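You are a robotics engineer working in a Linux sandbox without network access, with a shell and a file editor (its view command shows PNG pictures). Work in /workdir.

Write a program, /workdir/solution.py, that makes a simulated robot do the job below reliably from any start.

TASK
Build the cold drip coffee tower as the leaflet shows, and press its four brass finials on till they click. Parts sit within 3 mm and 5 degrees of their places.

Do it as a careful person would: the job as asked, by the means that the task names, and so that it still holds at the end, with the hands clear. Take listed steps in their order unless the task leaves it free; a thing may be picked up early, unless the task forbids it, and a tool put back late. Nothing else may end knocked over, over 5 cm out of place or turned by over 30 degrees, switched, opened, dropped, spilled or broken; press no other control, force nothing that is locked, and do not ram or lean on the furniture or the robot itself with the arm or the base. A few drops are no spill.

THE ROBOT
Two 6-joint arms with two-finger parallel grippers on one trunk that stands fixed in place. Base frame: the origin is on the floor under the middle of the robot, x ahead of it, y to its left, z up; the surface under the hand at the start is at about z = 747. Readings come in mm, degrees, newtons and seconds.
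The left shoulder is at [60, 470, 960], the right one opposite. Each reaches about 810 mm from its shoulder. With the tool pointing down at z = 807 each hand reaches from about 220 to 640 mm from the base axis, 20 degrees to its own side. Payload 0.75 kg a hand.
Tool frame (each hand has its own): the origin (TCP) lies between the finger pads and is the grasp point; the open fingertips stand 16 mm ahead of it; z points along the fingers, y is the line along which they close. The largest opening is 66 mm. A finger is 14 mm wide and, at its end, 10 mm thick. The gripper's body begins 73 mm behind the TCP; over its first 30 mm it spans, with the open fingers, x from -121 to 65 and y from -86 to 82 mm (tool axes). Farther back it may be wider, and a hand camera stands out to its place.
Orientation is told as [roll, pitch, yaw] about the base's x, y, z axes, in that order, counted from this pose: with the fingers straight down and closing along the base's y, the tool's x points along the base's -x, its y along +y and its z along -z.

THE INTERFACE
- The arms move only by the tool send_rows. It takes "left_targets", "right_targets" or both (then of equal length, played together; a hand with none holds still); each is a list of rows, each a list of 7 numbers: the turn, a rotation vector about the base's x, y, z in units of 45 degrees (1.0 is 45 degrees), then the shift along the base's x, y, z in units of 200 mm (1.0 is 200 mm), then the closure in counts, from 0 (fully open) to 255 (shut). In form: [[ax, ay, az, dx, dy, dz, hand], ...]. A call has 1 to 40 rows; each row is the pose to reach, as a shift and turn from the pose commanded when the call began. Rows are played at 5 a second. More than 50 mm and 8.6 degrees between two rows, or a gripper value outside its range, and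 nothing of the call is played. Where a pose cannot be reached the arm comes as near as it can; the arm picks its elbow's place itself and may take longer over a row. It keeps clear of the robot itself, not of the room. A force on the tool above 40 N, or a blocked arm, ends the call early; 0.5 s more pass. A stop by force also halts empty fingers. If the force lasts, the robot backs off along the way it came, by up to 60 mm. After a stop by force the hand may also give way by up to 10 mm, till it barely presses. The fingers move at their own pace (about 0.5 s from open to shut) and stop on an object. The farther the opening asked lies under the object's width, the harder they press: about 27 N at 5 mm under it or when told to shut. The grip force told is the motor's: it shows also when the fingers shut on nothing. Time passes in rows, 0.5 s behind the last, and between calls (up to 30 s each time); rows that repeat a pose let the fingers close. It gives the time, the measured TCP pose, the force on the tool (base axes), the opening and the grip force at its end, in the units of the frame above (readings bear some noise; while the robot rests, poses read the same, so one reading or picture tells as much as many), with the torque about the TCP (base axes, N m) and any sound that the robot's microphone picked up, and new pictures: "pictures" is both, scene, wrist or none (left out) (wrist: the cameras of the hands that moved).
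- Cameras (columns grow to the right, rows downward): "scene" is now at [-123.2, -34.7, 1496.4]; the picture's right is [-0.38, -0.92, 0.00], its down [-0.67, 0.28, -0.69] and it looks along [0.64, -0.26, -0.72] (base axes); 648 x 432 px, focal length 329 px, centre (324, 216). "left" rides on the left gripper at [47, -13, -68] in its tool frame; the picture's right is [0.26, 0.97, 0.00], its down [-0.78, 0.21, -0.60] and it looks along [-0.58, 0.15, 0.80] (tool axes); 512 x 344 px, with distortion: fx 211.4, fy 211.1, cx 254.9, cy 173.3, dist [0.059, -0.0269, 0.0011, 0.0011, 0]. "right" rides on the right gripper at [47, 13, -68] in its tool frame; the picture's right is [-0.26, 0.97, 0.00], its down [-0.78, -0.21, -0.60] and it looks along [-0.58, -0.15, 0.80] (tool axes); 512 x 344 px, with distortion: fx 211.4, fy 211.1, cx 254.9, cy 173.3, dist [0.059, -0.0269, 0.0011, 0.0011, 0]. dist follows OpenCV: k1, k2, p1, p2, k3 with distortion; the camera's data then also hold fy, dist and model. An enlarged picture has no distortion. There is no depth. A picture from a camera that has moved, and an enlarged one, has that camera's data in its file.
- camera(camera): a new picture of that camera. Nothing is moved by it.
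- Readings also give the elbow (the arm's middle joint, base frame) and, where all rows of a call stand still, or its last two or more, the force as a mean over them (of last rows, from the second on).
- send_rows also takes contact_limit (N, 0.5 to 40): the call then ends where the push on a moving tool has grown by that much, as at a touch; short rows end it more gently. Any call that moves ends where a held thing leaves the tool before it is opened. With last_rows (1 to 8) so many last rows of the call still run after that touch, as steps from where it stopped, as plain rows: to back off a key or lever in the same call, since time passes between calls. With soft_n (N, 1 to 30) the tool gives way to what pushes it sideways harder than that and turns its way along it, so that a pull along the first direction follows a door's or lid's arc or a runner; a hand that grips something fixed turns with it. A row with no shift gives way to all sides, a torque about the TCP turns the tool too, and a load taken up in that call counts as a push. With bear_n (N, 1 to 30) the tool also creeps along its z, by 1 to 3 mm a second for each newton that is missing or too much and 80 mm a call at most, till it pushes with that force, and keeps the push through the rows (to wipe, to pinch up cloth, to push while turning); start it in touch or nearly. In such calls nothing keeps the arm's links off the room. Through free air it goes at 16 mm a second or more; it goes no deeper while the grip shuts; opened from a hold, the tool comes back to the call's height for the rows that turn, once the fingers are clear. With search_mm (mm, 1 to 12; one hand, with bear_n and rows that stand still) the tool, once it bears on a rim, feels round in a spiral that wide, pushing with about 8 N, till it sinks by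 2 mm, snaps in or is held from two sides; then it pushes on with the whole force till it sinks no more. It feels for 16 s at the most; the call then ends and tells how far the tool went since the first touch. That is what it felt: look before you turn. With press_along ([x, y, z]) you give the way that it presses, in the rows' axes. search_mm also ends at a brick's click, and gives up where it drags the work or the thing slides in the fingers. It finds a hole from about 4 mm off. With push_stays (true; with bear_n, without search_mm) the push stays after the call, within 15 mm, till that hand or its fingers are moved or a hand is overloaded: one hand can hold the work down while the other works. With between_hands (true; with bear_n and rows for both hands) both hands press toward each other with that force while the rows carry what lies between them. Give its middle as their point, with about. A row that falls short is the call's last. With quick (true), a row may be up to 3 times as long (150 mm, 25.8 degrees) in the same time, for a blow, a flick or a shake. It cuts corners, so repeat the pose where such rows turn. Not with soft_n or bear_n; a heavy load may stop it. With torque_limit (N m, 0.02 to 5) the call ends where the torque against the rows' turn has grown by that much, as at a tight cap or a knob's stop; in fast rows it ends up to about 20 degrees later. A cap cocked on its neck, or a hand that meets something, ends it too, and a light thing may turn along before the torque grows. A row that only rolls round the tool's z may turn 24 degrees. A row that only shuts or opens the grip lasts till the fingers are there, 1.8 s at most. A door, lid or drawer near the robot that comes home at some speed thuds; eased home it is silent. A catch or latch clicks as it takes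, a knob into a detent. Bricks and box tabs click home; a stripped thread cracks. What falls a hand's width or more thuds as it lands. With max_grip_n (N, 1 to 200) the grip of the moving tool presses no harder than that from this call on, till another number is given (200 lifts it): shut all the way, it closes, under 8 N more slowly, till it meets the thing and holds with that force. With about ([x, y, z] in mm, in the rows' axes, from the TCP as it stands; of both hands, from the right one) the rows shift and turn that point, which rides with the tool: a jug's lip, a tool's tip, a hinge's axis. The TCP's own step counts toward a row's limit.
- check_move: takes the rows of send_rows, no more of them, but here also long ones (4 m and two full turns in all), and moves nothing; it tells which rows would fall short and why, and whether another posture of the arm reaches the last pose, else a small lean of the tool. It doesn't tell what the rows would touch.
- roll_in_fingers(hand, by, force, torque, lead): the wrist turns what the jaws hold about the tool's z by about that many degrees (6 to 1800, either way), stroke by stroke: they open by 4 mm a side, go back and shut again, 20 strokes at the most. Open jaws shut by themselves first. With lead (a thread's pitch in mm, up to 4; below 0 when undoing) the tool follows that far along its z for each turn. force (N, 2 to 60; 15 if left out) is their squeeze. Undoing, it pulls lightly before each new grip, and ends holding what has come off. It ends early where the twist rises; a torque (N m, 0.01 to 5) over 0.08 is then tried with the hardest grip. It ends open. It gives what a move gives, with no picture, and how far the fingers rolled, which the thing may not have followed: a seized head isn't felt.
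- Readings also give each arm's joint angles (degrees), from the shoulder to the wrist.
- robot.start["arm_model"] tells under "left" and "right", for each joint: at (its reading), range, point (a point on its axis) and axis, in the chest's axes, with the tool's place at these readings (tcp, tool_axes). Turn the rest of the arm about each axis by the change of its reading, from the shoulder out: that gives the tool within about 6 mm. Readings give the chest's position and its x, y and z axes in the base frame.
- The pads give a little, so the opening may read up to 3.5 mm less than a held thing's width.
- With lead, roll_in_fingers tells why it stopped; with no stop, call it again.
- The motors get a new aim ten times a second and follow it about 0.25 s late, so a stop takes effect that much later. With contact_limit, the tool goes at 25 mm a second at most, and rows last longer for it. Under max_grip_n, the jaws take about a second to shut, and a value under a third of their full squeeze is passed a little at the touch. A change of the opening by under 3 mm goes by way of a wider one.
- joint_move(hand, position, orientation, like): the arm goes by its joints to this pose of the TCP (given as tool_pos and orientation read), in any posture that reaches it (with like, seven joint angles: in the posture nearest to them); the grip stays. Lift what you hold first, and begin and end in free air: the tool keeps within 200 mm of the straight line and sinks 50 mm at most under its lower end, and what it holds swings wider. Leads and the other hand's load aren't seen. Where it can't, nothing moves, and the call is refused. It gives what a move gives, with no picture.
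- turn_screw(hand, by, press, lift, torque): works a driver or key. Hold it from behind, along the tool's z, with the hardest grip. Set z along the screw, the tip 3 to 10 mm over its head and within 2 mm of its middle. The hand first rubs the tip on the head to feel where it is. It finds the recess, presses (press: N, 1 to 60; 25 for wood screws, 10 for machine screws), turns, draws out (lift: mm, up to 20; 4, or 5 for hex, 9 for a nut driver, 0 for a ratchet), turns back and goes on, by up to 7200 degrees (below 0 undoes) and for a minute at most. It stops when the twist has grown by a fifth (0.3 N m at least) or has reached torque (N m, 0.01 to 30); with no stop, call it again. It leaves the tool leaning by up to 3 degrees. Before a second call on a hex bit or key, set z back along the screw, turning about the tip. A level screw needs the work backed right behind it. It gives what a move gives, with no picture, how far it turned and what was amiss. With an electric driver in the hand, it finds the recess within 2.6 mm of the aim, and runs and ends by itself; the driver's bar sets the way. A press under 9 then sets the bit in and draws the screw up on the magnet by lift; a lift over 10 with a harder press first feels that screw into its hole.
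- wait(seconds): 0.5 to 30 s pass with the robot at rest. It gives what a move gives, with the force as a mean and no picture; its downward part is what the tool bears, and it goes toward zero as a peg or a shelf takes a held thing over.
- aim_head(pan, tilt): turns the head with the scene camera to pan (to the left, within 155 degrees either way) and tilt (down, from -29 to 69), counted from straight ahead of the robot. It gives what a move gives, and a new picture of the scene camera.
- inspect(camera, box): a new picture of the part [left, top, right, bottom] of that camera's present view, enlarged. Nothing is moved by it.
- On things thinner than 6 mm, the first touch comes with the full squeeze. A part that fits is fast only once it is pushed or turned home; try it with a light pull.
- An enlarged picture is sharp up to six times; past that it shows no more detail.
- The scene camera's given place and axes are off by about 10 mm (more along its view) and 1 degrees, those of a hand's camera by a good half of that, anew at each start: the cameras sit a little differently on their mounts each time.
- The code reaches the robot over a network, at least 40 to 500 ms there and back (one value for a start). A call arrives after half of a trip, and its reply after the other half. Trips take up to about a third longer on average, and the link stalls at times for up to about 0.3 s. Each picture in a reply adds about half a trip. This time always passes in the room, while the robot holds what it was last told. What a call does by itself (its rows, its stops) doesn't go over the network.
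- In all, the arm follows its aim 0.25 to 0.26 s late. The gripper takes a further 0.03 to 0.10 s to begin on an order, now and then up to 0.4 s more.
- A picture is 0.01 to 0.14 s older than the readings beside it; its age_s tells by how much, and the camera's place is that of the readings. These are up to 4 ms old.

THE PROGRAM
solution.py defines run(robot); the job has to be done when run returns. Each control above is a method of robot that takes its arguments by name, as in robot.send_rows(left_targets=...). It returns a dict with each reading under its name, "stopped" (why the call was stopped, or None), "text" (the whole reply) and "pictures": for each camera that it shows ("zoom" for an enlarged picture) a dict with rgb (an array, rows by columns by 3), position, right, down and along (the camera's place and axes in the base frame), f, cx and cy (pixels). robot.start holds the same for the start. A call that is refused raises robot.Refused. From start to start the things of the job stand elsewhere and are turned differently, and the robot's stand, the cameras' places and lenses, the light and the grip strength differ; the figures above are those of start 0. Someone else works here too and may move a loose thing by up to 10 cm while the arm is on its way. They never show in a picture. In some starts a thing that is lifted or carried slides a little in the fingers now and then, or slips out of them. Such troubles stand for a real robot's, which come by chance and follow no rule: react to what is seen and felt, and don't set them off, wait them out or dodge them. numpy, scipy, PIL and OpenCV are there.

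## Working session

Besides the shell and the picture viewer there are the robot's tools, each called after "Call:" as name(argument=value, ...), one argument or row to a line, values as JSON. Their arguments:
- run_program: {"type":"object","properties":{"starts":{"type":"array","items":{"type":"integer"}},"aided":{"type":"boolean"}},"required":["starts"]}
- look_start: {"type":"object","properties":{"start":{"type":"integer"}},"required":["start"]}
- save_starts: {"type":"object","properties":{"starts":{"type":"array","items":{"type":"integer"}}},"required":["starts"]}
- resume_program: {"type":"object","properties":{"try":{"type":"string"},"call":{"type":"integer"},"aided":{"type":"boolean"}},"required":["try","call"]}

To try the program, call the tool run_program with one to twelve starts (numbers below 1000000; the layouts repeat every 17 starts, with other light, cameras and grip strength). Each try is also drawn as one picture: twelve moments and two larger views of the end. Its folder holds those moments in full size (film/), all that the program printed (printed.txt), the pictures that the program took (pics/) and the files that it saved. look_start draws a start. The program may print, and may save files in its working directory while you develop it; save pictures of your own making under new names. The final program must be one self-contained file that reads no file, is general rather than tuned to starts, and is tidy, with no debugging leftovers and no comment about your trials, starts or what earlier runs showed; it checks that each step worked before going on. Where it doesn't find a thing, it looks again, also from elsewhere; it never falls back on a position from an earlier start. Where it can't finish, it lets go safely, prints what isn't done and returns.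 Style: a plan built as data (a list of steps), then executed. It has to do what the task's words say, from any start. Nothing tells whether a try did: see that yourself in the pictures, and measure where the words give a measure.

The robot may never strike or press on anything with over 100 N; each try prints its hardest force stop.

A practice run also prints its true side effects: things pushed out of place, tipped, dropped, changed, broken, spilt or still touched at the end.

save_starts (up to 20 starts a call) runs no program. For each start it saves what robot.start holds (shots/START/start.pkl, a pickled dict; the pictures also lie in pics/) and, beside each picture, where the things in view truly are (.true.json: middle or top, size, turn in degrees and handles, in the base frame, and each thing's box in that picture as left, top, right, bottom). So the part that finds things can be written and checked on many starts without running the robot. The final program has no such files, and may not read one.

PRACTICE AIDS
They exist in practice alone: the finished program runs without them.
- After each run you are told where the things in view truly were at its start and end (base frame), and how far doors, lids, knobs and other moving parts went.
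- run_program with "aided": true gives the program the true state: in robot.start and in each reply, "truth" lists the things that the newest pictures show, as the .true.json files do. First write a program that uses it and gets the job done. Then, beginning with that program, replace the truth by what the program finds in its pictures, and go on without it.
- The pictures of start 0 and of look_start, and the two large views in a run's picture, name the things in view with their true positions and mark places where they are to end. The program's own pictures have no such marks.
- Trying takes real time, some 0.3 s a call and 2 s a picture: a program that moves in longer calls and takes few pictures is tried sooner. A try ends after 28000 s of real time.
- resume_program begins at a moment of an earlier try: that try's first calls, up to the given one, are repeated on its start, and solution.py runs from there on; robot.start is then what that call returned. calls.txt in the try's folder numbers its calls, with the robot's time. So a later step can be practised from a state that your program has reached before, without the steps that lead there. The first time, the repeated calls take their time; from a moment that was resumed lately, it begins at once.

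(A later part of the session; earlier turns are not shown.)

Call:
run_program(
  starts=[133,131,130,148,135,0,160,161,162,163,164,166],
)

```text
start 133: the program ran to its end; ended at 1689 s after 886 calls; force stops 0; side effects: none; picture: runs/030_start133/film.png
truly, at the start (base frame, mm): tower base middle [425.0, -40.0, 765.0], turned 155.0 degrees; long pillar middle [605.0, -215.0, 823.0], turned -90.0 degrees; short pillar middle [553.0, -215.0, 799.0], turned -90.0 degrees; long pillar middle [605.0, -265.0, 823.0], turned -90.0 degrees; short pillar middle [553.0, -265.0, 799.0], turned -90.0 degrees; long pillar middle [606.0, -315.0, 823.0], turned -90.0 degrees; short pillar middle [554.0, -315.0, 799.0], turned -90.0 degrees; long pillar middle [606.0, -365.0, 823.0], turned -90.0 degrees; short pillar middle [554.0, -365.0, 799.0], turned -90.0 degrees; square wooden plate middle [377.0, 182.0, 766.0], turned -89.0 degrees; square wooden plate middle [537.0, 184.0, 766.0], turned -89.0 degrees; small glass carafe middle [713.0, -284.0, 779.0], turned 152.0 degrees; coffee chamber middle [576.0, -49.0, 784.0], turned 98.0 degrees; white filter middle [568.0, -447.0, 770.0], turned 73.0 degrees; blue water jar middle [460.0, -291.0, 819.0], turned -85.0 degrees; wooden jar lid middle [340.0, -255.0, 760.0], turned 76.0 degrees
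truly, at the end (base frame, mm): tower base middle [425.0, -40.0, 765.0], turned 155.0 degrees; short pillar middle [450.0, -103.0, 925.0], turned -125.0 degrees; long pillar middle [362.0, -64.0, 833.0], turned -114.0 degrees; short pillar middle [362.0, -64.0, 925.0], turned -45.0 degrees; long pillar middle [449.0, -103.0, 833.0], turned -65.0 degrees; short pillar middle [402.0, 24.0, 925.0], turned -114.0 degrees; long pillar middle [402.0, 24.0, 833.0], turned -69.0 degrees; square wooden plate middle [426.0, -39.0, 954.0], turned -24.0 degrees; square wooden plate middle [425.0, -39.0, 878.0], turned -114.0 degrees; small glass carafe middle [426.0, -39.0, 799.0], turned -154.0 degrees; coffee chamber middle [426.0, -39.0, 876.0], turned 74.0 degrees; white filter middle [426.0, -39.0, 884.0], turned 98.0 degrees; blue water jar middle [426.0, -38.0, 973.0], turned -66.0 degrees; wooden jar lid middle [426.0, -38.0, 1025.0], turned 22.0 degrees; drip needle middle [427.0, -38.0, 1001.0], turned -115.0 degrees; brass finial middle [450.0, -103.0, 969.0], turned 14.0 degrees
The tower is built.
calls 886 t 1689.2 cpu 561 MB 202

start 131: the program ran to its end; ended at 1955 s after 859 calls; force stops 0; side effects: none; picture: runs/030_start131/film.png
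truly, at the start (base frame, mm): tower base middle [423.0, 17.0, 765.0], turned 1.0 degrees; long pillar middle [670.0, -166.0, 823.0], turned -110.0 degrees; short pillar middle [621.0, -149.0, 799.0], turned -110.0 degrees; long pillar middle [653.0, -213.0, 823.0], turned -110.0 degrees; short pillar middle [604.0, -196.0, 799.0], turned -110.0 degrees; long pillar middle [636.0, -260.0, 823.0], turned -110.0 degrees; short pillar middle [587.0, -243.0, 799.0], turned -110.0 degrees; long pillar middle [619.0, -307.0, 823.0], turned -110.0 degrees; short pillar middle [570.0, -290.0, 799.0], turned -110.0 degrees; square wooden plate middle [432.0, 245.0, 766.0], turned -104.0 degrees; square wooden plate middle [587.0, 206.0, 766.0], turned -104.0 degrees; small glass carafe middle [349.0, -298.0, 779.0], turned 59.0 degrees; coffee chamber middle [556.0, 61.0, 784.0], turned 117.0 degrees; white filter middle [563.0, -28.0, 770.0], turned 117.0 degrees; blue water jar middle [460.0, -295.0, 819.0], turned -86.0 degrees; wooden jar lid middle [410.0, -427.0, 760.0], turned 178.0 degrees
truly, at the end (base frame, mm): tower base middle [423.0, 17.0, 765.0], turned 1.0 degrees; long pillar middle [376.0, -32.0, 833.0], turned -110.0 degrees; short pillar middle [375.0, 65.0, 925.0], turned -81.0 degrees; short pillar middle [470.0, 67.0, 925.0], turned -39.0 degrees; long pillar middle [374.0, 65.0, 833.0], turned -68.0 degrees; short pillar middle [377.0, -32.0, 925.0], turned -110.0 degrees; square wooden plate middle [423.0, 17.0, 878.0], turned -179.0 degrees; square wooden plate middle [424.0, 18.0, 954.0], turned -89.0 degrees; small glass carafe middle [424.0, 18.0, 799.0], turned 130.0 degrees; coffee chamber middle [423.0, 17.0, 876.0], turned 157.0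 degrees; white filter middle [424.0, 17.0, 884.0], turned 73.0 degrees; blue water jar middle [423.0, 18.0, 973.0], turned -44.0 degrees; wooden jar lid middle [424.0, 18.0, 1025.0], turned -151.0 degrees; drip needle middle [424.0, 18.0, 1001.0], turned -63.0 degrees; brass finial middle [470.0, 67.0, 969.0], turned -73.0 degrees; brass finial middle [473.0, -29.0, 969.0], turned -20.0 degrees
Setback: the left arm was stopped: stopped in row 11 (left hand): the held thing left the tool; the commanded pose is now the measured one.
The finial has slipped out.
Setback: the finial is not where it was.
The tower is built.
calls 859 t 1954.7 cpu 646 MB 204

start 130: the program ran to its end; ended at 1859 s after 895 calls; force stops 0; side effects: none; picture: runs/030_start130/film.png
truly, at the start (base frame, mm): tower base middle [474.0, 5.0, 765.0], turned -105.0 degrees; long pillar middle [606.0, -140.0, 823.0], turned -90.0 degrees; short pillar middle [554.0, -140.0, 799.0], turned -90.0 degrees; long pillar middle [606.0, -190.0, 823.0], turned -90.0 degrees; short pillar middle [554.0, -190.0, 799.0], turned -90.0 degrees; long pillar middle [606.0, -240.0, 823.0], turned -90.0 degrees; short pillar middle [554.0, -240.0, 799.0], turned -90.0 degrees; long pillar middle [606.0, -290.0, 823.0], turned -90.0 degrees; short pillar middle [554.0, -290.0, 799.0], turned -90.0 degrees; square wooden plate middle [394.0, 259.0, 766.0], turned -103.0 degrees; square wooden plate middle [550.0, 223.0, 766.0], turned -103.0 degrees; small glass carafe middle [421.0, -426.0, 779.0], turned 6.0 degrees; coffee chamber middle [700.0, -171.0, 784.0], turned -93.0 degrees; white filter middle [335.0, -115.0, 770.0], turned -124.0 degrees; blue water jar middle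 [460.0, -246.0, 819.0], turned -91.0 degrees; wooden jar lid middle [656.0, -386.0, 760.0], turned -10.0 degrees
truly, at the end (base frame, mm): tower base middle [474.0, 5.0, 765.0], turned -105.0 degrees; long pillar middle [416.0, -29.0, 833.0], turned -66.0 degrees; short pillar middle [417.0, -30.0, 925.0], turned -115.0 degrees; long pillar middle [509.0, -54.0, 833.0], turned -76.0 degrees; short pillar middle [441.0, 63.0, 925.0], turned -2.0 degrees; long pillar middle [441.0, 63.0, 833.0], turned -67.0 degrees; short pillar middle [509.0, -54.0, 925.0], turned -144.0 degrees; square wooden plate middle [475.0, 5.0, 954.0], turned -14.0 degrees; square wooden plate middle [475.0, 5.0, 878.0], turned -105.0 degrees; small glass carafe middle [475.0, 5.0, 799.0], turned 82.0 degrees; coffee chamber middle [476.0, 5.0, 876.0], turned -77.0 degrees; white filter middle [476.0, 4.0, 884.0], turned -139.0 degrees; blue water jar middle [474.0, 6.0, 973.0], turned -55.0 degrees; wooden jar lid middle [475.0, 6.0, 1025.0], turned 45.0 degrees; drip needle middle [475.0, 6.0, 1001.0], turned -55.0 degrees; brass finial middle [441.0, 63.0, 969.0], turned 10.0 degrees
Setback: the long pillar is not where it was.
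Setback: the short pillar is not where it was.
Setback: the short pillar is not where it was.
The tower is built.
calls 895 t 1858.7 cpu 584 MB 222

start 148: the program ran to its end; ended at 1663 s after 881 calls; force stops 0; side effects: none; picture: runs/030_start148/film.png
truly, at the start (base frame, mm): tower base middle [423.0, 17.0, 765.0], turned 1.0 degrees; long pillar middle [670.0, -166.0, 823.0], turned -110.0 degrees; short pillar middle [621.0, -149.0, 799.0], turned -110.0 degrees; long pillar middle [653.0, -213.0, 823.0], turned -110.0 degrees; short pillar middle [604.0, -196.0, 799.0], turned -110.0 degrees; long pillar middle [636.0, -260.0, 823.0], turned -110.0 degrees; short pillar middle [587.0, -243.0, 799.0], turned -110.0 degrees; long pillar middle [619.0, -307.0, 823.0], turned -110.0 degrees; short pillar middle [570.0, -290.0, 799.0], turned -110.0 degrees; square wooden plate middle [432.0, 245.0, 766.0], turned -104.0 degrees; square wooden plate middle [587.0, 206.0, 766.0], turned -104.0 degrees; small glass carafe middle [349.0, -298.0, 779.0], turned 59.0 degrees; coffee chamber middle [556.0, 61.0, 784.0], turned 117.0 degrees; white filter middle [563.0, -28.0, 770.0], turned 117.0 degrees; blue water jar middle [460.0, -295.0, 819.0], turned -86.0 degrees; wooden jar lid middle [410.0, -427.0, 760.0], turned 178.0 degrees
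truly, at the end (base frame, mm): tower base middle [423.0, 17.0, 765.0], turned 1.0 degrees; long pillar middle [376.0, -31.0, 833.0], turned -110.0 degrees; short pillar middle [374.0, 65.0, 925.0], turned -79.0 degrees; long pillar middle [374.0, 65.0, 833.0], turned -68.0 degrees; short pillar middle [473.0, -29.0, 925.0], turned -128.0 degrees; short pillar middle [376.0, -32.0, 925.0], turned -109.0 degrees; square wooden plate middle [423.0, 17.0, 878.0], turned -179.0 degrees; square wooden plate middle [424.0, 18.0, 954.0], turned -89.0 degrees; small glass carafe middle [424.0, 18.0, 799.0], turned 130.0 degrees; coffee chamber middle [423.0, 17.0, 876.0], turned 158.0 degrees; white filter middle [423.0, 17.0, 884.0], turned 77.0 degrees; blue water jar middle [424.0, 19.0, 973.0], turned -40.0 degrees; wooden jar lid middle [425.0, 19.0, 1025.0], turned -132.0 degrees; drip needle middle [425.0, 19.0, 1001.0], turned -70.0 degrees; brass finial middle [374.0, 65.0, 969.0], turned -35.0 degrees; brass finial middle [473.0, -29.0, 969.0], turned -30.0 degrees
Setback: the lid is not where it was.
The tower is built.
calls 881 t 1663.0 cpu 480 MB 203

start 135: the program ran to its end; ended at 1519 s after 458 calls; force stops 0; side effects: none; picture: runs/030_start135/film.png
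truly, at the start (base frame, mm): tower base middle [538.0, 1.0, 765.0], turned -99.0 degrees; long pillar middle [674.0, -136.0, 823.0], turned -93.0 degrees; short pillar middle [622.0, -133.0, 799.0], turned -93.0 degrees; long pillar middle [672.0, -186.0, 823.0], turned -93.0 degrees; short pillar middle [620.0, -183.0, 799.0], turned -93.0 degrees; long pillar middle [669.0, -236.0, 823.0], turned -93.0 degrees; short pillar middle [617.0, -233.0, 799.0], turned -93.0 degrees; long pillar middle [667.0, -286.0, 823.0], turned -93.0 degrees; short pillar middle [615.0, -283.0, 799.0], turned -93.0 degrees; square wooden plate middle [386.0, 236.0, 766.0], turned -98.0 degrees; square wooden plate middle [544.0, 212.0, 766.0], turned -98.0 degrees; small glass carafe middle [298.0, -372.0, 779.0], turned -91.0 degrees; coffee chamber middle [567.0, -367.0, 784.0], turned 79.0 degrees; white filter middle [467.0, -384.0, 770.0], turned 156.0 degrees; blue water jar middle [386.0, -251.0, 819.0], turned -89.0 degrees; wooden jar lid middle [344.0, -64.0, 760.0], turned -81.0 degrees
truly, at the end (base frame, mm): tower base middle [538.0, 1.0, 765.0], turned -99.0 degrees; long pillar middle [483.0, -40.0, 833.0], turned -94.0 degrees; short pillar middle [622.0, -133.0, 799.0], turned -93.0 degrees; long pillar middle [593.0, 41.0, 833.0], turned -49.0 degrees; short pillar middle [619.0, -183.0, 799.0], turned -93.0 degrees; long pillar middle [578.0, -54.0, 833.0], turned -69.0 degrees; short pillar middle [616.0, -233.0, 799.0], turned -93.0 degrees; long pillar middle [498.0, 56.0, 833.0], turned -58.0 degrees; short pillar middle [614.0, -283.0, 799.0], turned -93.0 degrees; square wooden plate middle [386.0, 236.0, 766.0], turned -98.0 degrees; square wooden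 plate middle [539.0, 1.0, 878.0], turned -99.0 degrees; small glass carafe middle [539.0, 1.0, 799.0], turned -12.0 degrees; coffee chamber middle [522.0, -306.0, 784.0], turned -7.0 degrees; white filter middle [467.0, -384.0, 770.0], turned 156.0 degrees; blue water jar middle [386.0, -251.0, 819.0], turned -89.0 degrees; wooden jar lid middle [344.0, -64.0, 760.0], turned -81.0 degrees
Setback: the chamber is not where it was.
Setback: the chamber is not where it was.
Setback: the chamber is not where it was.
Setback: the chamber is not where it was.
Setback: the chamber is not where it was.
Setback: the chamber is not where it was.
Setback: the chamber is not where it was.
Setback: the chamber is not where it was.
Setback: the chamber is not where it was.
Setback: the chamber is not where it was.
Giving up, as there were too many setbacks. Not done: coffee chamber, filter, short pillars, upper plate, finials, water jar, lid, needle.
calls 458 t 1518.7 cpu 1711 MB 219

start 0: the program ran to its end; ended at 1676 s after 865 calls; force stops 0; side effects: none; picture: runs/030_start0/film.png
truly, at the start (base frame, mm): tower base middle [418.0, -111.0, 765.0], turned 102.0 degrees; long pillar middle [614.0, -304.0, 823.0], turned -90.0 degrees; short pillar middle [562.0, -305.0, 799.0], turned -90.0 degrees; long pillar middle [614.0, -354.0, 823.0], turned -90.0 degrees; short pillar middle [562.0, -355.0, 799.0], turned -90.0 degrees; long pillar middle [614.0, -404.0, 823.0], turned -90.0 degrees; short pillar middle [562.0, -405.0, 799.0], turned -90.0 degrees; long pillar middle [615.0, -454.0, 823.0], turned -90.0 degrees; short pillar middle [563.0, -455.0, 799.0], turned -90.0 degrees; square wooden plate middle [385.0, 72.0, 766.0],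 turned -88.0 degrees; square wooden plate middle [545.0, 78.0, 766.0], turned -88.0 degrees; small glass carafe middle [298.0, -554.0, 779.0], turned 147.0 degrees; coffee chamber middle [592.0, -178.0, 784.0], turned -43.0 degrees; white filter middle [325.0, -326.0, 770.0], turned 116.0 degrees; blue water jar middle [454.0, -379.0, 819.0], turned -95.0 degrees; wooden jar lid middle [471.0, -534.0, 760.0], turned 165.0 degrees
truly, at the end (base frame, mm): tower base middle [418.0, -111.0, 765.0], turned 102.0 degrees; long pillar middle [381.0, -169.0, 833.0], turned -67.0 degrees; short pillar middle [382.0, -169.0, 925.0], turned -58.0 degrees; long pillar middle [361.0, -75.0, 833.0], turned -77.0 degrees; short pillar middle [361.0, -75.0, 925.0], turned -97.0 degrees; short pillar middle [475.0, -148.0, 925.0], turned -97.0 degrees; long pillar middle [455.0, -54.0, 833.0], turned -76.0 degrees; short pillar middle [455.0, -55.0, 925.0], turned -87.0 degrees; square wooden plate middle [418.0, -111.0, 878.0], turned -168.0 degrees; square wooden plate middle [418.0, -112.0, 954.0], turned -78.0 degrees; small glass carafe middle [418.0, -110.0, 799.0], turned -141.0 degrees; coffee chamber middle [418.0, -112.0, 876.0], turned -21.0 degrees; white filter middle [417.0, -112.0, 884.0], turned 129.0 degrees; blue water jar middle [418.0, -112.0, 973.0], turned -57.0 degrees; wooden jar lid middle [418.0, -112.0, 1025.0], turned 164.0 degrees; drip needle middle [418.0, -112.0, 1001.0], turned -66.0 degrees
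The tower is built.
calls 865 t 1675.7 cpu 514 MB 204

start 160: the program ran to its end; ended at 1880 s after 920 calls; force stops 0; side effects: none; picture: runs/030_start160/film.png
truly, at the start (base frame, mm): tower base middle [431.0, -8.0, 765.0], turned 76.0 degrees; long pillar middle [635.0, -195.0, 823.0], turned -90.0 degrees; short pillar middle [583.0, -195.0, 799.0], turned -90.0 degrees; long pillar middle [635.0, -245.0, 823.0], turned -90.0 degrees; short pillar middle [583.0, -245.0, 799.0], turned -90.0 degrees; long pillar middle [635.0, -295.0, 823.0], turned -90.0 degrees; short pillar middle [583.0, -295.0, 799.0], turned -90.0 degrees; long pillar middle [635.0, -345.0, 823.0], turned -90.0 degrees; short pillar middle [583.0, -345.0, 799.0], turned -90.0 degrees; square wooden plate middle [408.0, 184.0, 766.0], turned -87.0 degrees; square wooden plate middle [568.0, 192.0, 766.0], turned -87.0 degrees; small glass carafe middle [380.0, -236.0, 779.0], turned 120.0 degrees; coffee chamber middle [465.0, -416.0, 784.0], turned 12.0 degrees; white filter middle [625.0, -64.0, 770.0], turned -2.0 degrees; blue water jar middle [505.0, -296.0, 819.0], turned -90.0 degrees; wooden jar lid middle [590.0, 15.0, 760.0], turned 91.0 degrees
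truly, at the end (base frame, mm): tower base middle [431.0, -8.0, 765.0], turned 76.0 degrees; long pillar middle [373.0, -42.0, 833.0], turned -64.0 degrees; short pillar middle [466.0, -65.0, 925.0], turned -7.0 degrees; long pillar middle [396.0, 51.0, 833.0], turned -73.0 degrees; short pillar middle [373.0, -42.0, 925.0], turned -34.0 degrees; short pillar middle [396.0, 51.0, 925.0], turned -132.0 degrees; square wooden plate middle [431.0, -7.0, 954.0], turned -14.0 degrees; square wooden plate middle [431.0, -7.0, 878.0], turned -104.0 degrees; small glass carafe middle [430.0, -7.0, 799.0], turned 106.0 degrees; coffee chamber middle [431.0, -7.0, 876.0], turned 48.0 degrees; white filter middle [433.0, -7.0, 884.0], turned -2.0 degrees; blue water jar middle [430.0, -7.0, 973.0], turned -67.0 degrees; wooden jar lid middle [431.0, -6.0, 1025.0], turned 79.0 degrees; drip needle middle [431.0, -6.0, 1001.0], turned -126.0 degrees; brass finial middle [373.0, -42.0, 969.0], turned 120.0 degrees; brass finial middle [490.0, 27.0, 969.0], turned 117.0 degrees
Setback: the left arm was stopped: stopped in row 13 (left hand): the held thing left the tool; the commanded pose is now the measured one.
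The finial has slipped out.
The tower is built.
calls 920 t 1879.7 cpu 614 MB 204

start 161: the program ran to its end; ended at 2452 s after 1244 calls; force stops 0; side effects: none; picture: runs/030_start161/film.png
truly, at the start (base frame, mm): tower base middle [444.0, 68.0, 765.0], turned -166.0 degrees; long pillar middle [646.0, -176.0, 823.0], turned -89.0 degrees; short pillar middle [594.0, -177.0, 799.0], turned -89.0 degrees; long pillar middle [647.0, -226.0, 823.0], turned -89.0 degrees; short pillar middle [595.0, -227.0, 799.0], turned -89.0 degrees; long pillar middle [648.0, -276.0, 823.0], turned -89.0 degrees; short pillar middle [596.0, -277.0, 799.0], turned -89.0 degrees; long pillar middle [649.0, -326.0, 823.0], turned -89.0 degrees; short pillar middle [597.0, -327.0, 799.0], turned -89.0 degrees; square wooden plate middle [452.0, 250.0, 766.0], turned -91.0 degrees; square wooden plate middle [612.0, 246.0, 766.0], turned -91.0 degrees; small glass carafe middle [390.0, -196.0, 779.0], turned -57.0 degrees; coffee chamber middle [638.0, -59.0, 784.0], turned 135.0 degrees; white filter middle [400.0, -85.0, 770.0], turned 111.0 degrees; blue water jar middle [503.0, -198.0, 819.0], turned -91.0 degrees; wooden jar lid middle [430.0, -421.0, 760.0], turned 19.0 degrees
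truly, at the end (base frame, mm): tower base middle [444.0, 68.0, 765.0], turned -166.0 degrees; long pillar middle [479.0, 127.0, 833.0], turned -29.0 degrees; short pillar middle [410.0, 11.0, 925.0], turned -115.0 degrees; long pillar middle [410.0, 10.0, 833.0], turned -58.0 degrees; short pillar middle [386.0, 104.0, 925.0], turned -125.0 degrees; long pillar middle [386.0, 103.0, 833.0], turned -47.0 degrees; short pillar middle [503.0, 34.0, 925.0], turned -115.0 degrees; short pillar middle [479.0, 127.0, 925.0], turned -115.0 degrees; square wooden plate middle [445.0, 69.0, 878.0], turned -76.0 degrees; square wooden plate middle [445.0, 69.0, 954.0], turned -76.0 degrees; small glass carafe middle [445.0, 68.0, 799.0], turned 28.0 degrees; coffee chamber middle [443.0, 69.0, 876.0], turned 150.0 degrees; white filter middle [444.0, 69.0, 884.0], turned 155.0 degrees; blue water jar middle [445.0, 69.0, 973.0], turned 1.0 degrees; wooden jar lid middle [445.0, 69.0, 1025.0], turned 66.0 degrees; drip needle middle [446.0, 69.0, 1001.0], turned -58.0 degrees
Setback: the finial is not where it was.
Setback: the finial won't go in.
Setback: the finial won't go in.
Setback: the finial is not where it was.
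The tower is built.
calls 1244 t 2452.1 cpu 664 MB 205

start 162: the program ran to its end; ended at 1627 s after 831 calls; force stops 0; side effects: none; picture: runs/030_start162/film.png
truly, at the start (base frame, mm): tower base middle [432.0, 21.0, 765.0], turned -92.0 degrees; long pillar middle [588.0, -139.0, 823.0], turned -69.0 degrees; short pillar middle [539.0, -158.0, 799.0], turned -69.0 degrees; long pillar middle [606.0, -186.0, 823.0], turned -69.0 degrees; short pillar middle [557.0, -205.0, 799.0], turned -69.0 degrees; long pillar middle [623.0, -233.0, 823.0], turned -69.0 degrees; short pillar middle [575.0, -251.0, 799.0], turned -69.0 degrees; long pillar middle [641.0, -280.0, 823.0], turned -69.0 degrees; short pillar middle [593.0, -298.0, 799.0], turned -69.0 degrees; square wooden plate middle [438.0, 208.0, 766.0], turned -89.0 degrees; square wooden plate middle [598.0, 210.0, 766.0], turned -89.0 degrees; small glass carafe middle [392.0, -363.0, 779.0], turned 25.0 degrees; coffee chamber middle [559.0, -20.0, 784.0], turned -15.0 degrees; white filter middle [343.0, -180.0, 770.0], turned -147.0 degrees; blue water jar middle [451.0, -221.0, 819.0], turned -88.0 degrees; wooden jar lid middle [297.0, 157.0, 760.0], turned 43.0 degrees
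truly, at the end (base frame, mm): tower base middle [432.0, 21.0, 765.0], turned -92.0 degrees; long pillar middle [385.0, 70.0, 833.0], turned -12.0 degrees; short pillar middle [383.0, -27.0, 925.0], turned -81.0 degrees; short pillar middle [386.0, 70.0, 925.0], turned -101.0 degrees; long pillar middle [383.0, -26.0, 833.0], turned -31.0 degrees; square wooden plate middle [432.0, 21.0, 954.0], turned -92.0 degrees; square wooden plate middle [433.0, 21.0, 878.0], turned -91.0 degrees; small glass carafe middle [433.0, 22.0, 799.0], turned 93.0 degrees; coffee chamber middle [432.0, 21.0, 876.0], turned -66.0 degrees; white filter middle [432.0, 20.0, 884.0], turned -135.0 degrees; blue water jar middle [432.0, 20.0, 973.0], turned -51.0 degrees; wooden jar lid middle [432.0, 21.0, 1025.0], turned 111.0 degrees; drip needle middle [432.0, 21.0, 1001.0], turned -70.0 degrees; brass finial middle [478.0, -28.0, 969.0], turned -61.0 degrees; brass finial middle [383.0, -27.0, 969.0], turned -108.0 degrees; brass finial middle [386.0, 70.0, 969.0], turned -14.0 degrees
The tower is built.
calls 831 t 1626.8 cpu 469 MB 204

start 163: the program ran to its end; ended at 1023 s after 434 calls; force stops 0; side effects: none; picture: runs/030_start163/film.png
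truly, at the start (base frame, mm): tower base middle [444.0, -13.0, 765.0], turned 0.0 degrees; long pillar middle [708.0, -103.0, 823.0], turned -124.0 degrees; short pillar middle [665.0, -74.0, 799.0], turned -124.0 degrees; long pillar middle [680.0, -144.0, 823.0], turned -124.0 degrees; short pillar middle [637.0, -115.0, 799.0], turned -124.0 degrees; long pillar middle [652.0, -186.0, 823.0], turned -124.0 degrees; short pillar middle [609.0, -157.0, 799.0], turned -124.0 degrees; long pillar middle [624.0, -227.0, 823.0], turned -124.0 degrees; short pillar middle [581.0, -198.0, 799.0], turned -124.0 degrees; square wooden plate middle [393.0, 227.0, 766.0], turned -91.0 degrees; square wooden plate middle [553.0, 224.0, 766.0], turned -91.0 degrees; small glass carafe middle [327.0, -254.0, 779.0], turned -11.0 degrees; coffee chamber middle [531.0, -371.0, 784.0], turned 122.0 degrees; white filter middle [400.0, -395.0, 770.0], turned -45.0 degrees; blue water jar middle [453.0, -238.0, 819.0], turned -87.0 degrees; wooden jar lid middle [325.0, -138.0, 760.0], turned 92.0 degrees
truly, at the end (base frame, mm): tower base middle [444.0, -13.0, 765.0], turned 0.0 degrees; long pillar middle [397.0, -62.0, 833.0], turned -83.0 degrees; short pillar middle [663.0, -76.0, 799.0], turned -125.0 degrees; long pillar middle [493.0, -61.0, 833.0], turned -119.0 degrees; short pillar middle [635.0, -117.0, 799.0], turned -125.0 degrees; long pillar middle [396.0, 34.0, 833.0], turned -89.0 degrees; short pillar middle [606.0, -158.0, 799.0], turned -125.0 degrees; long pillar middle [492.0, 35.0, 833.0], turned -100.0 degrees; short pillar middle [346.0, -234.0, 789.0], turned -109.0 degrees; square wooden plate middle [393.0, 227.0, 766.0], turned -91.0 degrees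; square wooden plate middle [445.0, -14.0, 878.0], turned -179.0 degrees; small glass carafe middle [445.0, -13.0, 799.0], turned 50.0 degrees; coffee chamber middle [445.0, -13.0, 876.0], turned 152.0 degrees; white filter middle [460.0, -59.0, 906.0], turned 14.0 degrees; blue water jar middle [453.0, -238.0, 819.0], turned -87.0 degrees; wooden jar lid middle [325.0, -138.0, 760.0], turned 92.0 degrees
Setback: the right arm was stopped: stopped in row 34 (right hand): the held thing left the tool; the commanded pose is now the measured one.
The filter has slipped out.
Setback: the filter is not where it was.
Setback: no way was found to grasp the filter.
Setback: no way was found to grasp the filter.
Setback: no way was found to grasp the filter.
Setback: no way was found to grasp the filter.
Setback: no way was found to grasp the filter.
Setback: no way was found to grasp the filter.
Setback: no way was found to grasp the filter.
Giving up, as there were too many setbacks. Not done: filter, short pillars, upper plate, finials, water jar, lid, needle.
calls 434 t 1022.6 cpu 385 MB 205

start 164: the program ran to its end; ended at 1772 s after 906 calls; force stops 0; side effects: none; picture: runs/030_start164/film.png
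truly, at the start (base frame, mm): tower base middle [474.0, 4.0, 765.0], turned -105.0 degrees; long pillar middle [606.0, -140.0, 823.0], turned -90.0 degrees; short pillar middle [554.0, -140.0, 799.0], turned -90.0 degrees; long pillar middle [606.0, -190.0, 823.0], turned -90.0 degrees; short pillar middle [554.0, -190.0, 799.0], turned -90.0 degrees; long pillar middle [606.0, -240.0, 823.0], turned -90.0 degrees; short pillar middle [554.0, -240.0, 799.0], turned -90.0 degrees; long pillar middle [606.0, -290.0, 823.0], turned -90.0 degrees; short pillar middle [554.0, -290.0, 799.0], turned -90.0 degrees; square wooden plate middle [394.0, 259.0, 766.0], turned -103.0 degrees; square wooden plate middle [550.0, 223.0, 766.0], turned -103.0 degrees; small glass carafe middle [421.0, -426.0, 779.0], turned 6.0 degrees; coffee chamber middle [700.0, -171.0, 784.0], turned -93.0 degrees; white filter middle [335.0, -115.0, 770.0], turned -124.0 degrees; blue water jar middle [460.0, -246.0, 819.0], turned -91.0 degrees; wooden jar lid middle [655.0, -387.0, 760.0], turned -10.0 degrees
truly, at the end (base frame, mm): tower base middle [474.0, 4.0, 765.0], turned -105.0 degrees; long pillar middle [416.0, -30.0, 833.0], turned -65.0 degrees; short pillar middle [509.0, -54.0, 925.0], turned -136.0 degrees; long pillar middle [509.0, -54.0, 833.0], turned -83.0 degrees; short pillar middle [416.0, -30.0, 925.0], turned -35.0 degrees; long pillar middle [441.0, 63.0, 833.0], turned -66.0 degrees; short pillar middle [440.0, 63.0, 925.0], turned -125.0 degrees; square wooden plate middle [475.0, 5.0, 954.0], turned -15.0 degrees; square wooden plate middle [475.0, 5.0, 878.0], turned -105.0 degrees; small glass carafe middle [475.0, 5.0, 799.0], turned 11.0 degrees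; coffee chamber middle [476.0, 5.0, 876.0], turned -68.0 degrees; white filter middle [475.0, 5.0, 884.0], turned -138.0 degrees; blue water jar middle [474.0, 5.0, 973.0], turned -145.0 degrees; wooden jar lid middle [475.0, 5.0, 1025.0], turned 44.0 degrees; drip needle middle [475.0, 5.0, 1001.0], turned -54.0 degrees; brass finial middle [416.0, -30.0, 969.0], turned 68.0 degrees
Setback: the chamber is not where it was.
Setback: the chamber is not where it was.
The tower is built.
calls 906 t 1771.8 cpu 622 MB 203

start 166: the program ran to its end; ended at 1641 s after 832 calls; force stops 0; side effects: none; picture: runs/030_start166/film.png
truly, at the start (base frame, mm): tower base middle [467.0, -13.0, 765.0], turned -74.0 degrees; long pillar middle [677.0, -245.0, 823.0], turned -105.0 degrees; short pillar middle [627.0, -231.0, 799.0], turned -105.0 degrees; long pillar middle [664.0, -293.0, 823.0], turned -105.0 degrees; short pillar middle [614.0, -279.0, 799.0], turned -105.0 degrees; long pillar middle [651.0, -341.0, 823.0], turned -105.0 degrees; short pillar middle [601.0, -328.0, 799.0], turned -105.0 degrees; long pillar middle [638.0, -390.0, 823.0], turned -105.0 degrees; short pillar middle [587.0, -376.0, 799.0], turned -105.0 degrees; square wooden plate middle [445.0, 179.0, 766.0], turned -87.0 degrees; square wooden plate middle [605.0, 187.0, 766.0], turned -87.0 degrees; small glass carafe middle [400.0, -283.0, 779.0], turned 150.0 degrees; coffee chamber middle [646.0, -112.0, 784.0], turned -170.0 degrees; white filter middle [352.0, -388.0, 770.0], turned -50.0 degrees; blue water jar middle [505.0, -296.0, 819.0], turned -90.0 degrees; wooden jar lid middle [430.0, -477.0, 760.0], turned 65.0 degrees
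truly, at the end (base frame, mm): tower base middle [467.0, -13.0, 765.0], turned -74.0 degrees; long pillar middle [434.0, -72.0, 833.0], turned -83.0 degrees; short pillar middle [408.0, 21.0, 925.0], turned -122.0 degrees; long pillar middle [408.0, 21.0, 833.0], turned -68.0 degrees; short pillar middle [434.0, -72.0, 925.0], turned -43.0 degrees; short pillar middle [526.0, -46.0, 925.0], turned -145.0 degrees; long pillar middle [500.0, 46.0, 833.0], turned -52.0 degrees; short pillar middle [500.0, 47.0, 925.0], turned -128.0 degrees; square wooden plate middle [467.0, -13.0, 954.0], turned -74.0 degrees; square wooden plate middle [467.0, -12.0, 878.0], turned -74.0 degrees; small glass carafe middle [467.0, -12.0, 799.0], turned -164.0 degrees; coffee chamber middle [467.0, -12.0, 876.0], turned -172.0 degrees; white filter middle [467.0, -12.0, 884.0], turned 28.0 degrees; blue water jar middle [466.0, -12.0, 973.0], turned -56.0 degrees; wooden jar lid middle [467.0, -12.0, 1025.0], turned 113.0 degrees; drip needle middle [467.0, -12.0, 1001.0], turned -55.0 degrees
The tower is built.
calls 832 t 1641.3 cpu 452 MB 203
```

```bash
cd /workdir && grep -nE "^>> |!!|search" runs/030_start135/log.txt | sed -n 18,70p | cut -c1-220
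```

```text
157:>> bring long pillars (cpu 145)
158:>> pick long pillar right tilt 35 h 81 jaw 33 cost 2.3 at [ 663.  -294.   756.6] (cpu 150)
174:>> place long pillar seat [498.4  49.8 767.5] (cpu 151)
208:>> bring long pillars (cpu 159)
209:>> pick long pillar right tilt 35 h 81 jaw 33 cost 2.2 at [ 666.  -243.8  756.4] (cpu 162)
222:>> place long pillar seat [577.2 -60.7 767.1] (cpu 163)
248:>> bring long pillars (cpu 171)
249:>> pick long pillar right tilt 35 h 81 jaw 33 cost 2.5 at [ 671.  -144.   756.8] (cpu 172)
262:>> place long pillar seat [482.1 -44.9 767.2] (cpu 173)
294:>> bring lower plate (cpu 181)
297:>> pick plate left tilt 28 h -3 jaw 58 cost 2.7 at [545.9 206.5 761.4] (cpu 181)
310:>> place plate seat [538.   -6.  873.1] (cpu 182)
343:>> bring coffee chamber (cpu 192)
346:>> pick chamber right tilt 35 h 60 jaw 60 cost 3.1 at [ 561.7 -374.1  747. ] (cpu 193)
351:!! Setback in pick the chamber is not where it was
352:!! Setback in bring the chamber is not where it was
356:>> find_again chamber (cpu 193)
357:  search right 0.07[ 606. -476.] 0.07[ 457. -502.] 0.04[ 457. -387.] 0.04[ 690. -493.] 0.03[ 558. -461.]
358:  search right 0.17[ 440. -383.] 0.15[ 571. -497.] 0.11[ 442. -369.] 0.09[ 582. -499.] 0.08[ 426. -442.]
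359:  search right 0.19[ 481. -355.] 0.17[ 567. -504.] 0.13[ 592. -503.] 0.07[ 454. -426.] 0.05[ 485. -335.]
362:  search scene 0.37[ 496. -302.] 0.08[ 411. -306.] 0.07[ 452. -291.] 0.06[ 586. -511.] 0.03[ 609. -259.]
363:  search scene 0.26[ 509. -307.] 0.19[ 522. -312.] 0.13[ 563. -515.] 0.09[ 410. -355.] 0.03[ 605. -270.]
364:  search scene 0.29[ 525. -315.] 0.18[ 503. -305.] 0.09[ 412. -322.] 0.05[ 630. -280.] 0.04[ 630. -231.]
366:  search scene 0.43[ 497. -302.] 0.26[506.   1.] 0.05[ 603. -267.] 0.02[ 649. -224.] 0.02[ 646. -275.]
367:  search scene 0.27[ 522. -314.] 0.06[ 605. -278.] 0.06[ 632. -153.] 0.05[ 486. -716.] 0.04[ 635. -147.]
368:  search scene 0.32[ 524. -315.] 0.09[ 626. -283.] 0.07[ 624. -210.] 0.07[ 633. -179.] 0.05[ 621. -259.]
369:>> bring coffee chamber (cpu 332)
371:>> pick chamber right tilt 35 h 60 jaw 60 cost 3.4 at [ 495.4 -301.3  747. ] (cpu 334)
376:!! Setback in pick the chamber is not where it was
377:!! Setback in bring the chamber is not where it was
381:>> find_again chamber (cpu 335)
382:  search right 0.12[ 516. -330.] 0.03[ 609. -219.] 0.03[ 405. -230.] 0.02[ 606. -322.] 0.00[ 360. -318.]
383:  search right 0.13[ 515. -320.] 0.05[ 623. -290.] 0.03[ 503. -333.] 0.02[ 606. -359.] 0.01[ 548. -347.]
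384:  search right 0.15[ 522. -304.] 0.07[ 629. -290.] 0.05[ 547. -346.] 0.05[ 476. -325.] 0.05[ 618. -327.]
387:  search scene 0.38[ 497. -301.] 0.03[ 668. -178.] 0.03[ 642. -275.] 0.02[ 644. -221.] 0.01[ 630. -322.]
388:  search scene 0.12[ 699. -243.] 0.04[ 634. -108.] 0.04[ 685. -131.] 0.03[ 680. -179.] 0.03[ 652. -276.]
389:  search scene 0.06[ 681. -186.] 0.04[ 652. -124.] 0.04[ 681. -127.] 0.03[ 634. -164.] 0.03[ 704. -136.]
391:  search scene 0.42[ 497. -301.] 0.25[503.  -7.] 0.04[588.   4.] 0.03[ 386. -641.] 0.02[ 646. -276.]
392:  search scene 0.29[ 508. -307.] 0.28[ 522. -313.] 0.05[ 628. -236.] 0.03[ 634. -154.] 0.01[ 636. -205.]
393:  search scene 0.32[ 524. -314.] 0.07[ 635. -181.] 0.06[ 630. -229.] 0.06[ 632. -155.] 0.03[ 629. -207.]
394:>> bring coffee chamber (cpu 499)
396:>> pick chamber right tilt 35 h 60 jaw 60 cost 3.4 at [ 495.7 -300.7  747. ] (cpu 501)
401:!! Setback in pick the chamber is not where it was
402:!! Setback in bring the chamber is not where it was
406:>> find_again chamber (cpu 502)
407:  search right 0.10[ 513. -334.] 0.03[ 607. -328.] 0.03[ 404. -231.] 0.02[ 555. -329.] 0.02[ 608. -252.]
408:  search right 0.14[ 515. -319.] 0.03[ 505. -335.] 0.03[ 600. -358.] 0.02[ 547. -347.] 0.00[ 603. -346.]
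409:  search right 0.18[ 523. -305.] 0.08[ 628. -290.] 0.05[ 591. -344.] 0.05[ 549. -347.] 0.04[ 616. -221.]
412:  search scene 0.40[ 497. -301.] 0.03[ 669. -178.] 0.02[ 646. -273.] 0.01[ 644. -221.] 0.01[ 630. -322.]
413:  search scene 0.07[ 696. -245.] 0.05[ 634. -108.] 0.03[ 682. -186.] 0.03[ 685. -131.] 0.03[ 652. -276.]
414:  search scene 0.06[ 681. -186.] 0.04[ 651. -123.] 0.04[ 683. -125.] 0.03[ 702. -139.] 0.03[ 634. -160.]
416:  search scene 0.45[ 497. -302.] 0.24[503.  -7.] 0.04[ 646. -276.] 0.04[585.   1.] 0.03[ 649. -223.]
417:  search scene 0.30[ 508. -307.] 0.27[ 522. -313.] 0.04[ 628. -236.] 0.04[ 634. -153.] 0.02[ 629. -207.]
```

```bash
cd /workdir && grep -E "^>> " runs/030_start0/log.txt | cut -c1-140 | head -30; nproc; free -m
```

```text
>> find_hidden  (cpu 98)
>> set_aside finial (cpu 112)
>> pick finial left tilt 0 h 3 jaw 33.4 cost 2.1 at [336.5 215.9 747. ] (cpu 116)
>> place finial seat [500.  203.8 747. ] (cpu 117)
>> bring carafe (cpu 121)
>> pick carafe right tilt 0 h 30 jaw 66.0 cost 3.8 at [ 297.2 -559.   747. ] (cpu 125)
>> place carafe seat [ 417.4 -114.4  767.3] (cpu 126)
>> bring long pillars (cpu 133)
>> pick long pillar right tilt 20 h 81 jaw 33 cost 1.9 at [ 613.2 -459.5  756.6] (cpu 152)
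>> place long pillar seat [453.6 -57.2 767.1] (cpu 154)
>> bring long pillars (cpu 159)
>> pick long pillar right tilt 20 h 81 jaw 33 cost 1.9 at [ 613.1 -408.9  757.2] (cpu 169)
>> place long pillar seat [ 474.2 -151.4  766.9] (cpu 170)
>> bring long pillars (cpu 178)
>> pick long pillar right tilt 20 h 81 jaw 33 cost 1.9 at [ 611.5 -359.9  757.3] (cpu 186)
>> place long pillar seat [359.8 -78.1 767. ] (cpu 187)
>> bring long pillars (cpu 195)
>> pick long pillar right tilt 20 h 81 jaw 33 cost 1.8 at [ 611.7 -310.2  757.4] (cpu 198)
>> place long pillar seat [ 380.5 -172.   766.8] (cpu 199)
>> bring lower plate (cpu 207)
>> pick plate right tilt 10 h -3 jaw 58 cost 1.4 at [385.3  68.9 760.5] (cpu 207)
>> place plate seat [ 416.9 -114.6  872.9] (cpu 209)
>> bring coffee chamber (cpu 219)
>> pick chamber right tilt 10 h 60 jaw 60 cost 1.5 at [ 591.1 -182.   747.9] (cpu 221)
>> place chamber seat [ 417.1 -114.   838.3] (cpu 222)
>> bring filter (cpu 235)
>> pick filter right tilt 10 h 39.5 jaw 28.6 cost 0.9 at [ 323.7 -328.9  747.5] (cpu 236)
>> place filter seat [ 417.4 -114.6  860.8] (cpu 237)
>> bring short pillars (cpu 249)
>> pick short pillar right tilt 20 h 44 jaw 33 cost 2.1 at [ 557.8 -459.6  757.4] (cpu 261)
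2
               total        used        free      shared  buff/cache   available
Mem:            3987         378        3293          13         568        3609
Swap:              0           0           0
```

```bash
cd /workdir && grep -E "^>> " runs/026_start133/log.txt | cut -c1-140 | head -8; tail -2 runs/026_start1{26,28,29}/printed.txt; python3 - <<'E'
import time,numpy as np
t=time.process_time(); s=0
for i in range(5000000): s+=i
print(time.process_time()-t)
a=np.random.rand(1000,1000); t=time.process_time(); a@a; print(time.process_time()-t)
E
ps aux --sort=-%cpu | head -5; lscpu | grep -E "Model name|MHz|Thread"; cat /tmp/mp.py; ls /tmp/*.py
```

```text
>> bring carafe (cpu 95)
>> pick carafe right tilt 35 h 56 jaw 60 cost 13.2 at [ 718.7 -275.3  747. ] (cpu 104)
>> bring carafe (cpu 105)
>> move_closer carafe (cpu 113)
>> bring carafe (cpu 190)
>> move_closer carafe (cpu 200)
>> bring carafe (cpu 264)
>> move_closer carafe (cpu 271)
1.728837593
0.08864698300000029
USER       PID %CPU %MEM    VSZ   RSS TTY      STAT START   TIME COMMAND
agent     3569  100  0.1   7112  4200 ?        R    20:16   0:00 ps aux --sort=-%cpu
root      2916  1.2  0.0      0     0 ?        I    18:18   1:26 [kdamond.0]
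root         1  0.8  0.3  67704 13172 ?        S<Ll 16:36   1:58 /process_api --firecracker-init --addr 0.0.0.0:2024 --max-ws-buffer-size 32768 --block-local-connections --log-vsock-port 5002 --control-vsock-port 5001 --listen-vsock-port 2024 --tcp-readiness-only --auth-required
import sys,glob,cv2,numpy as np
d=sys.argv[1]; W=int(sys.argv[2]); ims=[]
for n in sys.argv[3:]:
    f=(glob.glob(f'/workdir/runs/{d}/film/{n[1:]}_*') if n[0]=='f' else glob.glob(f'/workdir/runs/{d}/pics/{int(n):03d}_*.png'))[0]
    im=cv2.resize(cv2.imread(f),(W,W*2//3),interpolation=cv2.INTER_AREA); cv2.putText(im,f.split('/')[-1][:-4],(4,16),0,.55,(0,255,255),2); ims.append(im)
c=max(1,1320//W)
while len(ims)%c: ims.append(ims[0]*0)
cv2.imwrite('/workdir/pics/ov.jpg',np.vstack([np.hstack(ims[i:i+c]) for i in range(0,len(ims),c)]),[1,90])
/tmp/a.py
/tmp/b.py
/tmp/c.py
/tmp/d.py
/tmp/d2.py
/tmp/e.py
/tmp/ed.py
/tmp/f.py
/tmp/g.py
/tmp/k.py
/tmp/k2.py
/tmp/k3.py
/tmp/k4.py
/tmp/lib.py
/tmp/m.py
/tmp/m2.py
/tmp/m3.py
/tmp/mp.py
/tmp/old.py
/tmp/p.py
/tmp/pan.py
/tmp/q.py
/tmp/snap.py
/tmp/t.py
/tmp/t1.py
/tmp/t2.py
/tmp/t3.py
/tmp/t4.py
/tmp/t5.py
/tmp/t6.py
/tmp/t7.py
/tmp/x.py
/tmp/x1.py
/tmp/x2.pytail: option used in invalid context -- 2
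bash: lscpu: command not found
```

```bash
cd /workdir && sed -n 343,380p runs/030_start135/log.txt | cut -c1-200; ls runs/030_start135/ov | tail -30 | tr '\n' ' '; ls runs/030_start135/pics | tail -20 | tr '\n' ' '
```

```text
>> bring coffee chamber (cpu 192)
#298 t561 send l x17 p[330.  205.5 993.4] F[ 5.4 -5.8 -0.3] g58.1 0.0  
#299 t562 send l x3 p[329.3 205.3 993.3] F[ 5.6 -6.3  0. ] g66.1 0.1  
>> pick chamber right tilt 35 h 60 jaw 60 cost 3.1 at [ 561.7 -374.1  747. ] (cpu 193)
#300 t564 send r x3 p[ 321.5 -221.7 1004.8] F[3.4 2.4 2.4] g60.0 0.0  
#301 t569 send r x20 p[ 560.4 -370.   866.4] F[-11.5  -4.5   2.2] g60.0 0.0  
  [302] right f211: chamb 0.01/0.0/0.0 filte 0.63/1.9/0.2
  [303] right f211: chamb 0.02/0.0/0.0
!! Setback in pick the chamber is not where it was
!! Setback in bring the chamber is not where it was
#304 t572 wait  
#305 t573 join l x0 p[329.2 206.2 993.6] F[ 1.9 -2.8 -0.2] g66.1 0.0  
#306 t574 join r x0 p[ 561.9 -369.8  866.2] F[ 4.7  1.8 -0.8] g60.0 0.2  
>> find_again chamber (cpu 193)
  search right 0.07[ 606. -476.] 0.07[ 457. -502.] 0.04[ 457. -387.] 0.04[ 690. -493.] 0.03[ 558. -461.]
  search right 0.17[ 440. -383.] 0.15[ 571. -497.] 0.11[ 442. -369.] 0.09[ 582. -499.] 0.08[ 426. -442.]
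  search right 0.19[ 481. -355.] 0.17[ 567. -504.] 0.13[ 592. -503.] 0.07[ 454. -426.] 0.05[ 485. -335.]
#308 t609 send r x20 p[ 229.7 -498.9 1030.4] F[ 7.7 -1.1  2.7] g60.0 0.2  
#309 t613 send l x16 p[ 230.7  497.3 1031. ] F[ 3.8 -1.9 -3.3] g66.1 0.0  
  search scene 0.37[ 496. -302.] 0.08[ 411. -306.] 0.07[ 452. -291.] 0.06[ 586. -511.] 0.03[ 609. -259.]
  search scene 0.26[ 509. -307.] 0.19[ 522. -312.] 0.13[ 563. -515.] 0.09[ 410. -355.] 0.03[ 605. -270.]
  search scene 0.29[ 525. -315.] 0.18[ 503. -305.] 0.09[ 412. -322.] 0.05[ 630. -280.] 0.04[ 630. -231.]
#311 t624 aim_  
  search scene 0.43[ 497. -302.] 0.26[506.   1.] 0.05[ 603. -267.] 0.02[ 649. -224.] 0.02[ 646. -275.]
  search scene 0.27[ 522. -314.] 0.06[ 605. -278.] 0.06[ 632. -153.] 0.05[ 486. -716.] 0.04[ 635. -147.]
  search scene 0.32[ 524. -315.] 0.09[ 626. -283.] 0.07[ 624. -210.] 0.07[ 633. -179.] 0.05[ 621. -259.]
>> bring coffee chamber (cpu 332)
#316 t659 send l x16 p[329.8 206.8 994. ] F[1.1 1.4 4.8] g66.1 0.0  
>> pick chamber right tilt 35 h 60 jaw 60 cost 3.4 at [ 495.4 -301.3  747. ] (cpu 334)
#317 t660 send r x3 p[ 227.2 -498.6 1030. ] F[0.4 0.  0.3] g60.0 0.0  
#318 t666 send r x21 p[ 495.  -304.   866.6] F[-9.  -1.4  1. ] g60.0 0.1  
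  [319] right f211: stand 0.25/0.0/0.0 rack 0.57/1.8/0.4 jar 0.48/3.7/0.3 chamb 0.00/0.0/0.0 short 0.89/0.5/0.0 short 0.84/0.5/0.2 short 0.69/0.2/0.2
  [320] right f211: chamb 0.01/0.0/0.0
!! Setback in pick the chamber is not where it was
!! Setback in bring the chamber is not where it was
#321 t669 wait  
#322 t670 join l x0 p[329.9 208.  991.8] F[-0.3 -0.3 -1.4] g66.1 0.0  
#323 t671 join r x0 p[ 498.6 -303.9  866.3] F[-1.9  0.5 -2.4] g60.0 0.0  
0273_left.jpg 0277_right.jpg 0278_scene.jpg 0279_left.jpg 0289_right.jpg 0290_scene.jpg 0291_left.jpg 0295_right.jpg 0296_scene.jpg 0297_left.jpg 0302_right.jpg 0303_right.jpg 0319_right.jpg 0320_right.jpg 0336_right.jpg 0337_right.jpg 0353_right.jpg 0354_right.jpg 0370_right.jpg 0371_right.jpg 0387_right.jpg 0388_right.jpg 0404_right.jpg 0405_right.jpg 0421_right.jpg 0422_right.jpg 0438_right.jpg 0439_right.jpg 0455_right.jpg 0456_right.jpg 486_right.json 486_right.png 490_right.json 490_right.png 494_zoom.json 494_zoom.png 495_scene.json 495_scene.png 496_zoom.json 496_zoom.png 497_zoom.json 497_zoom.png 498_zoom.json 498_zoom.png 499_zoom.json 499_zoom.png 503_right.json 503_right.png 504_right.json 504_right.png 
```

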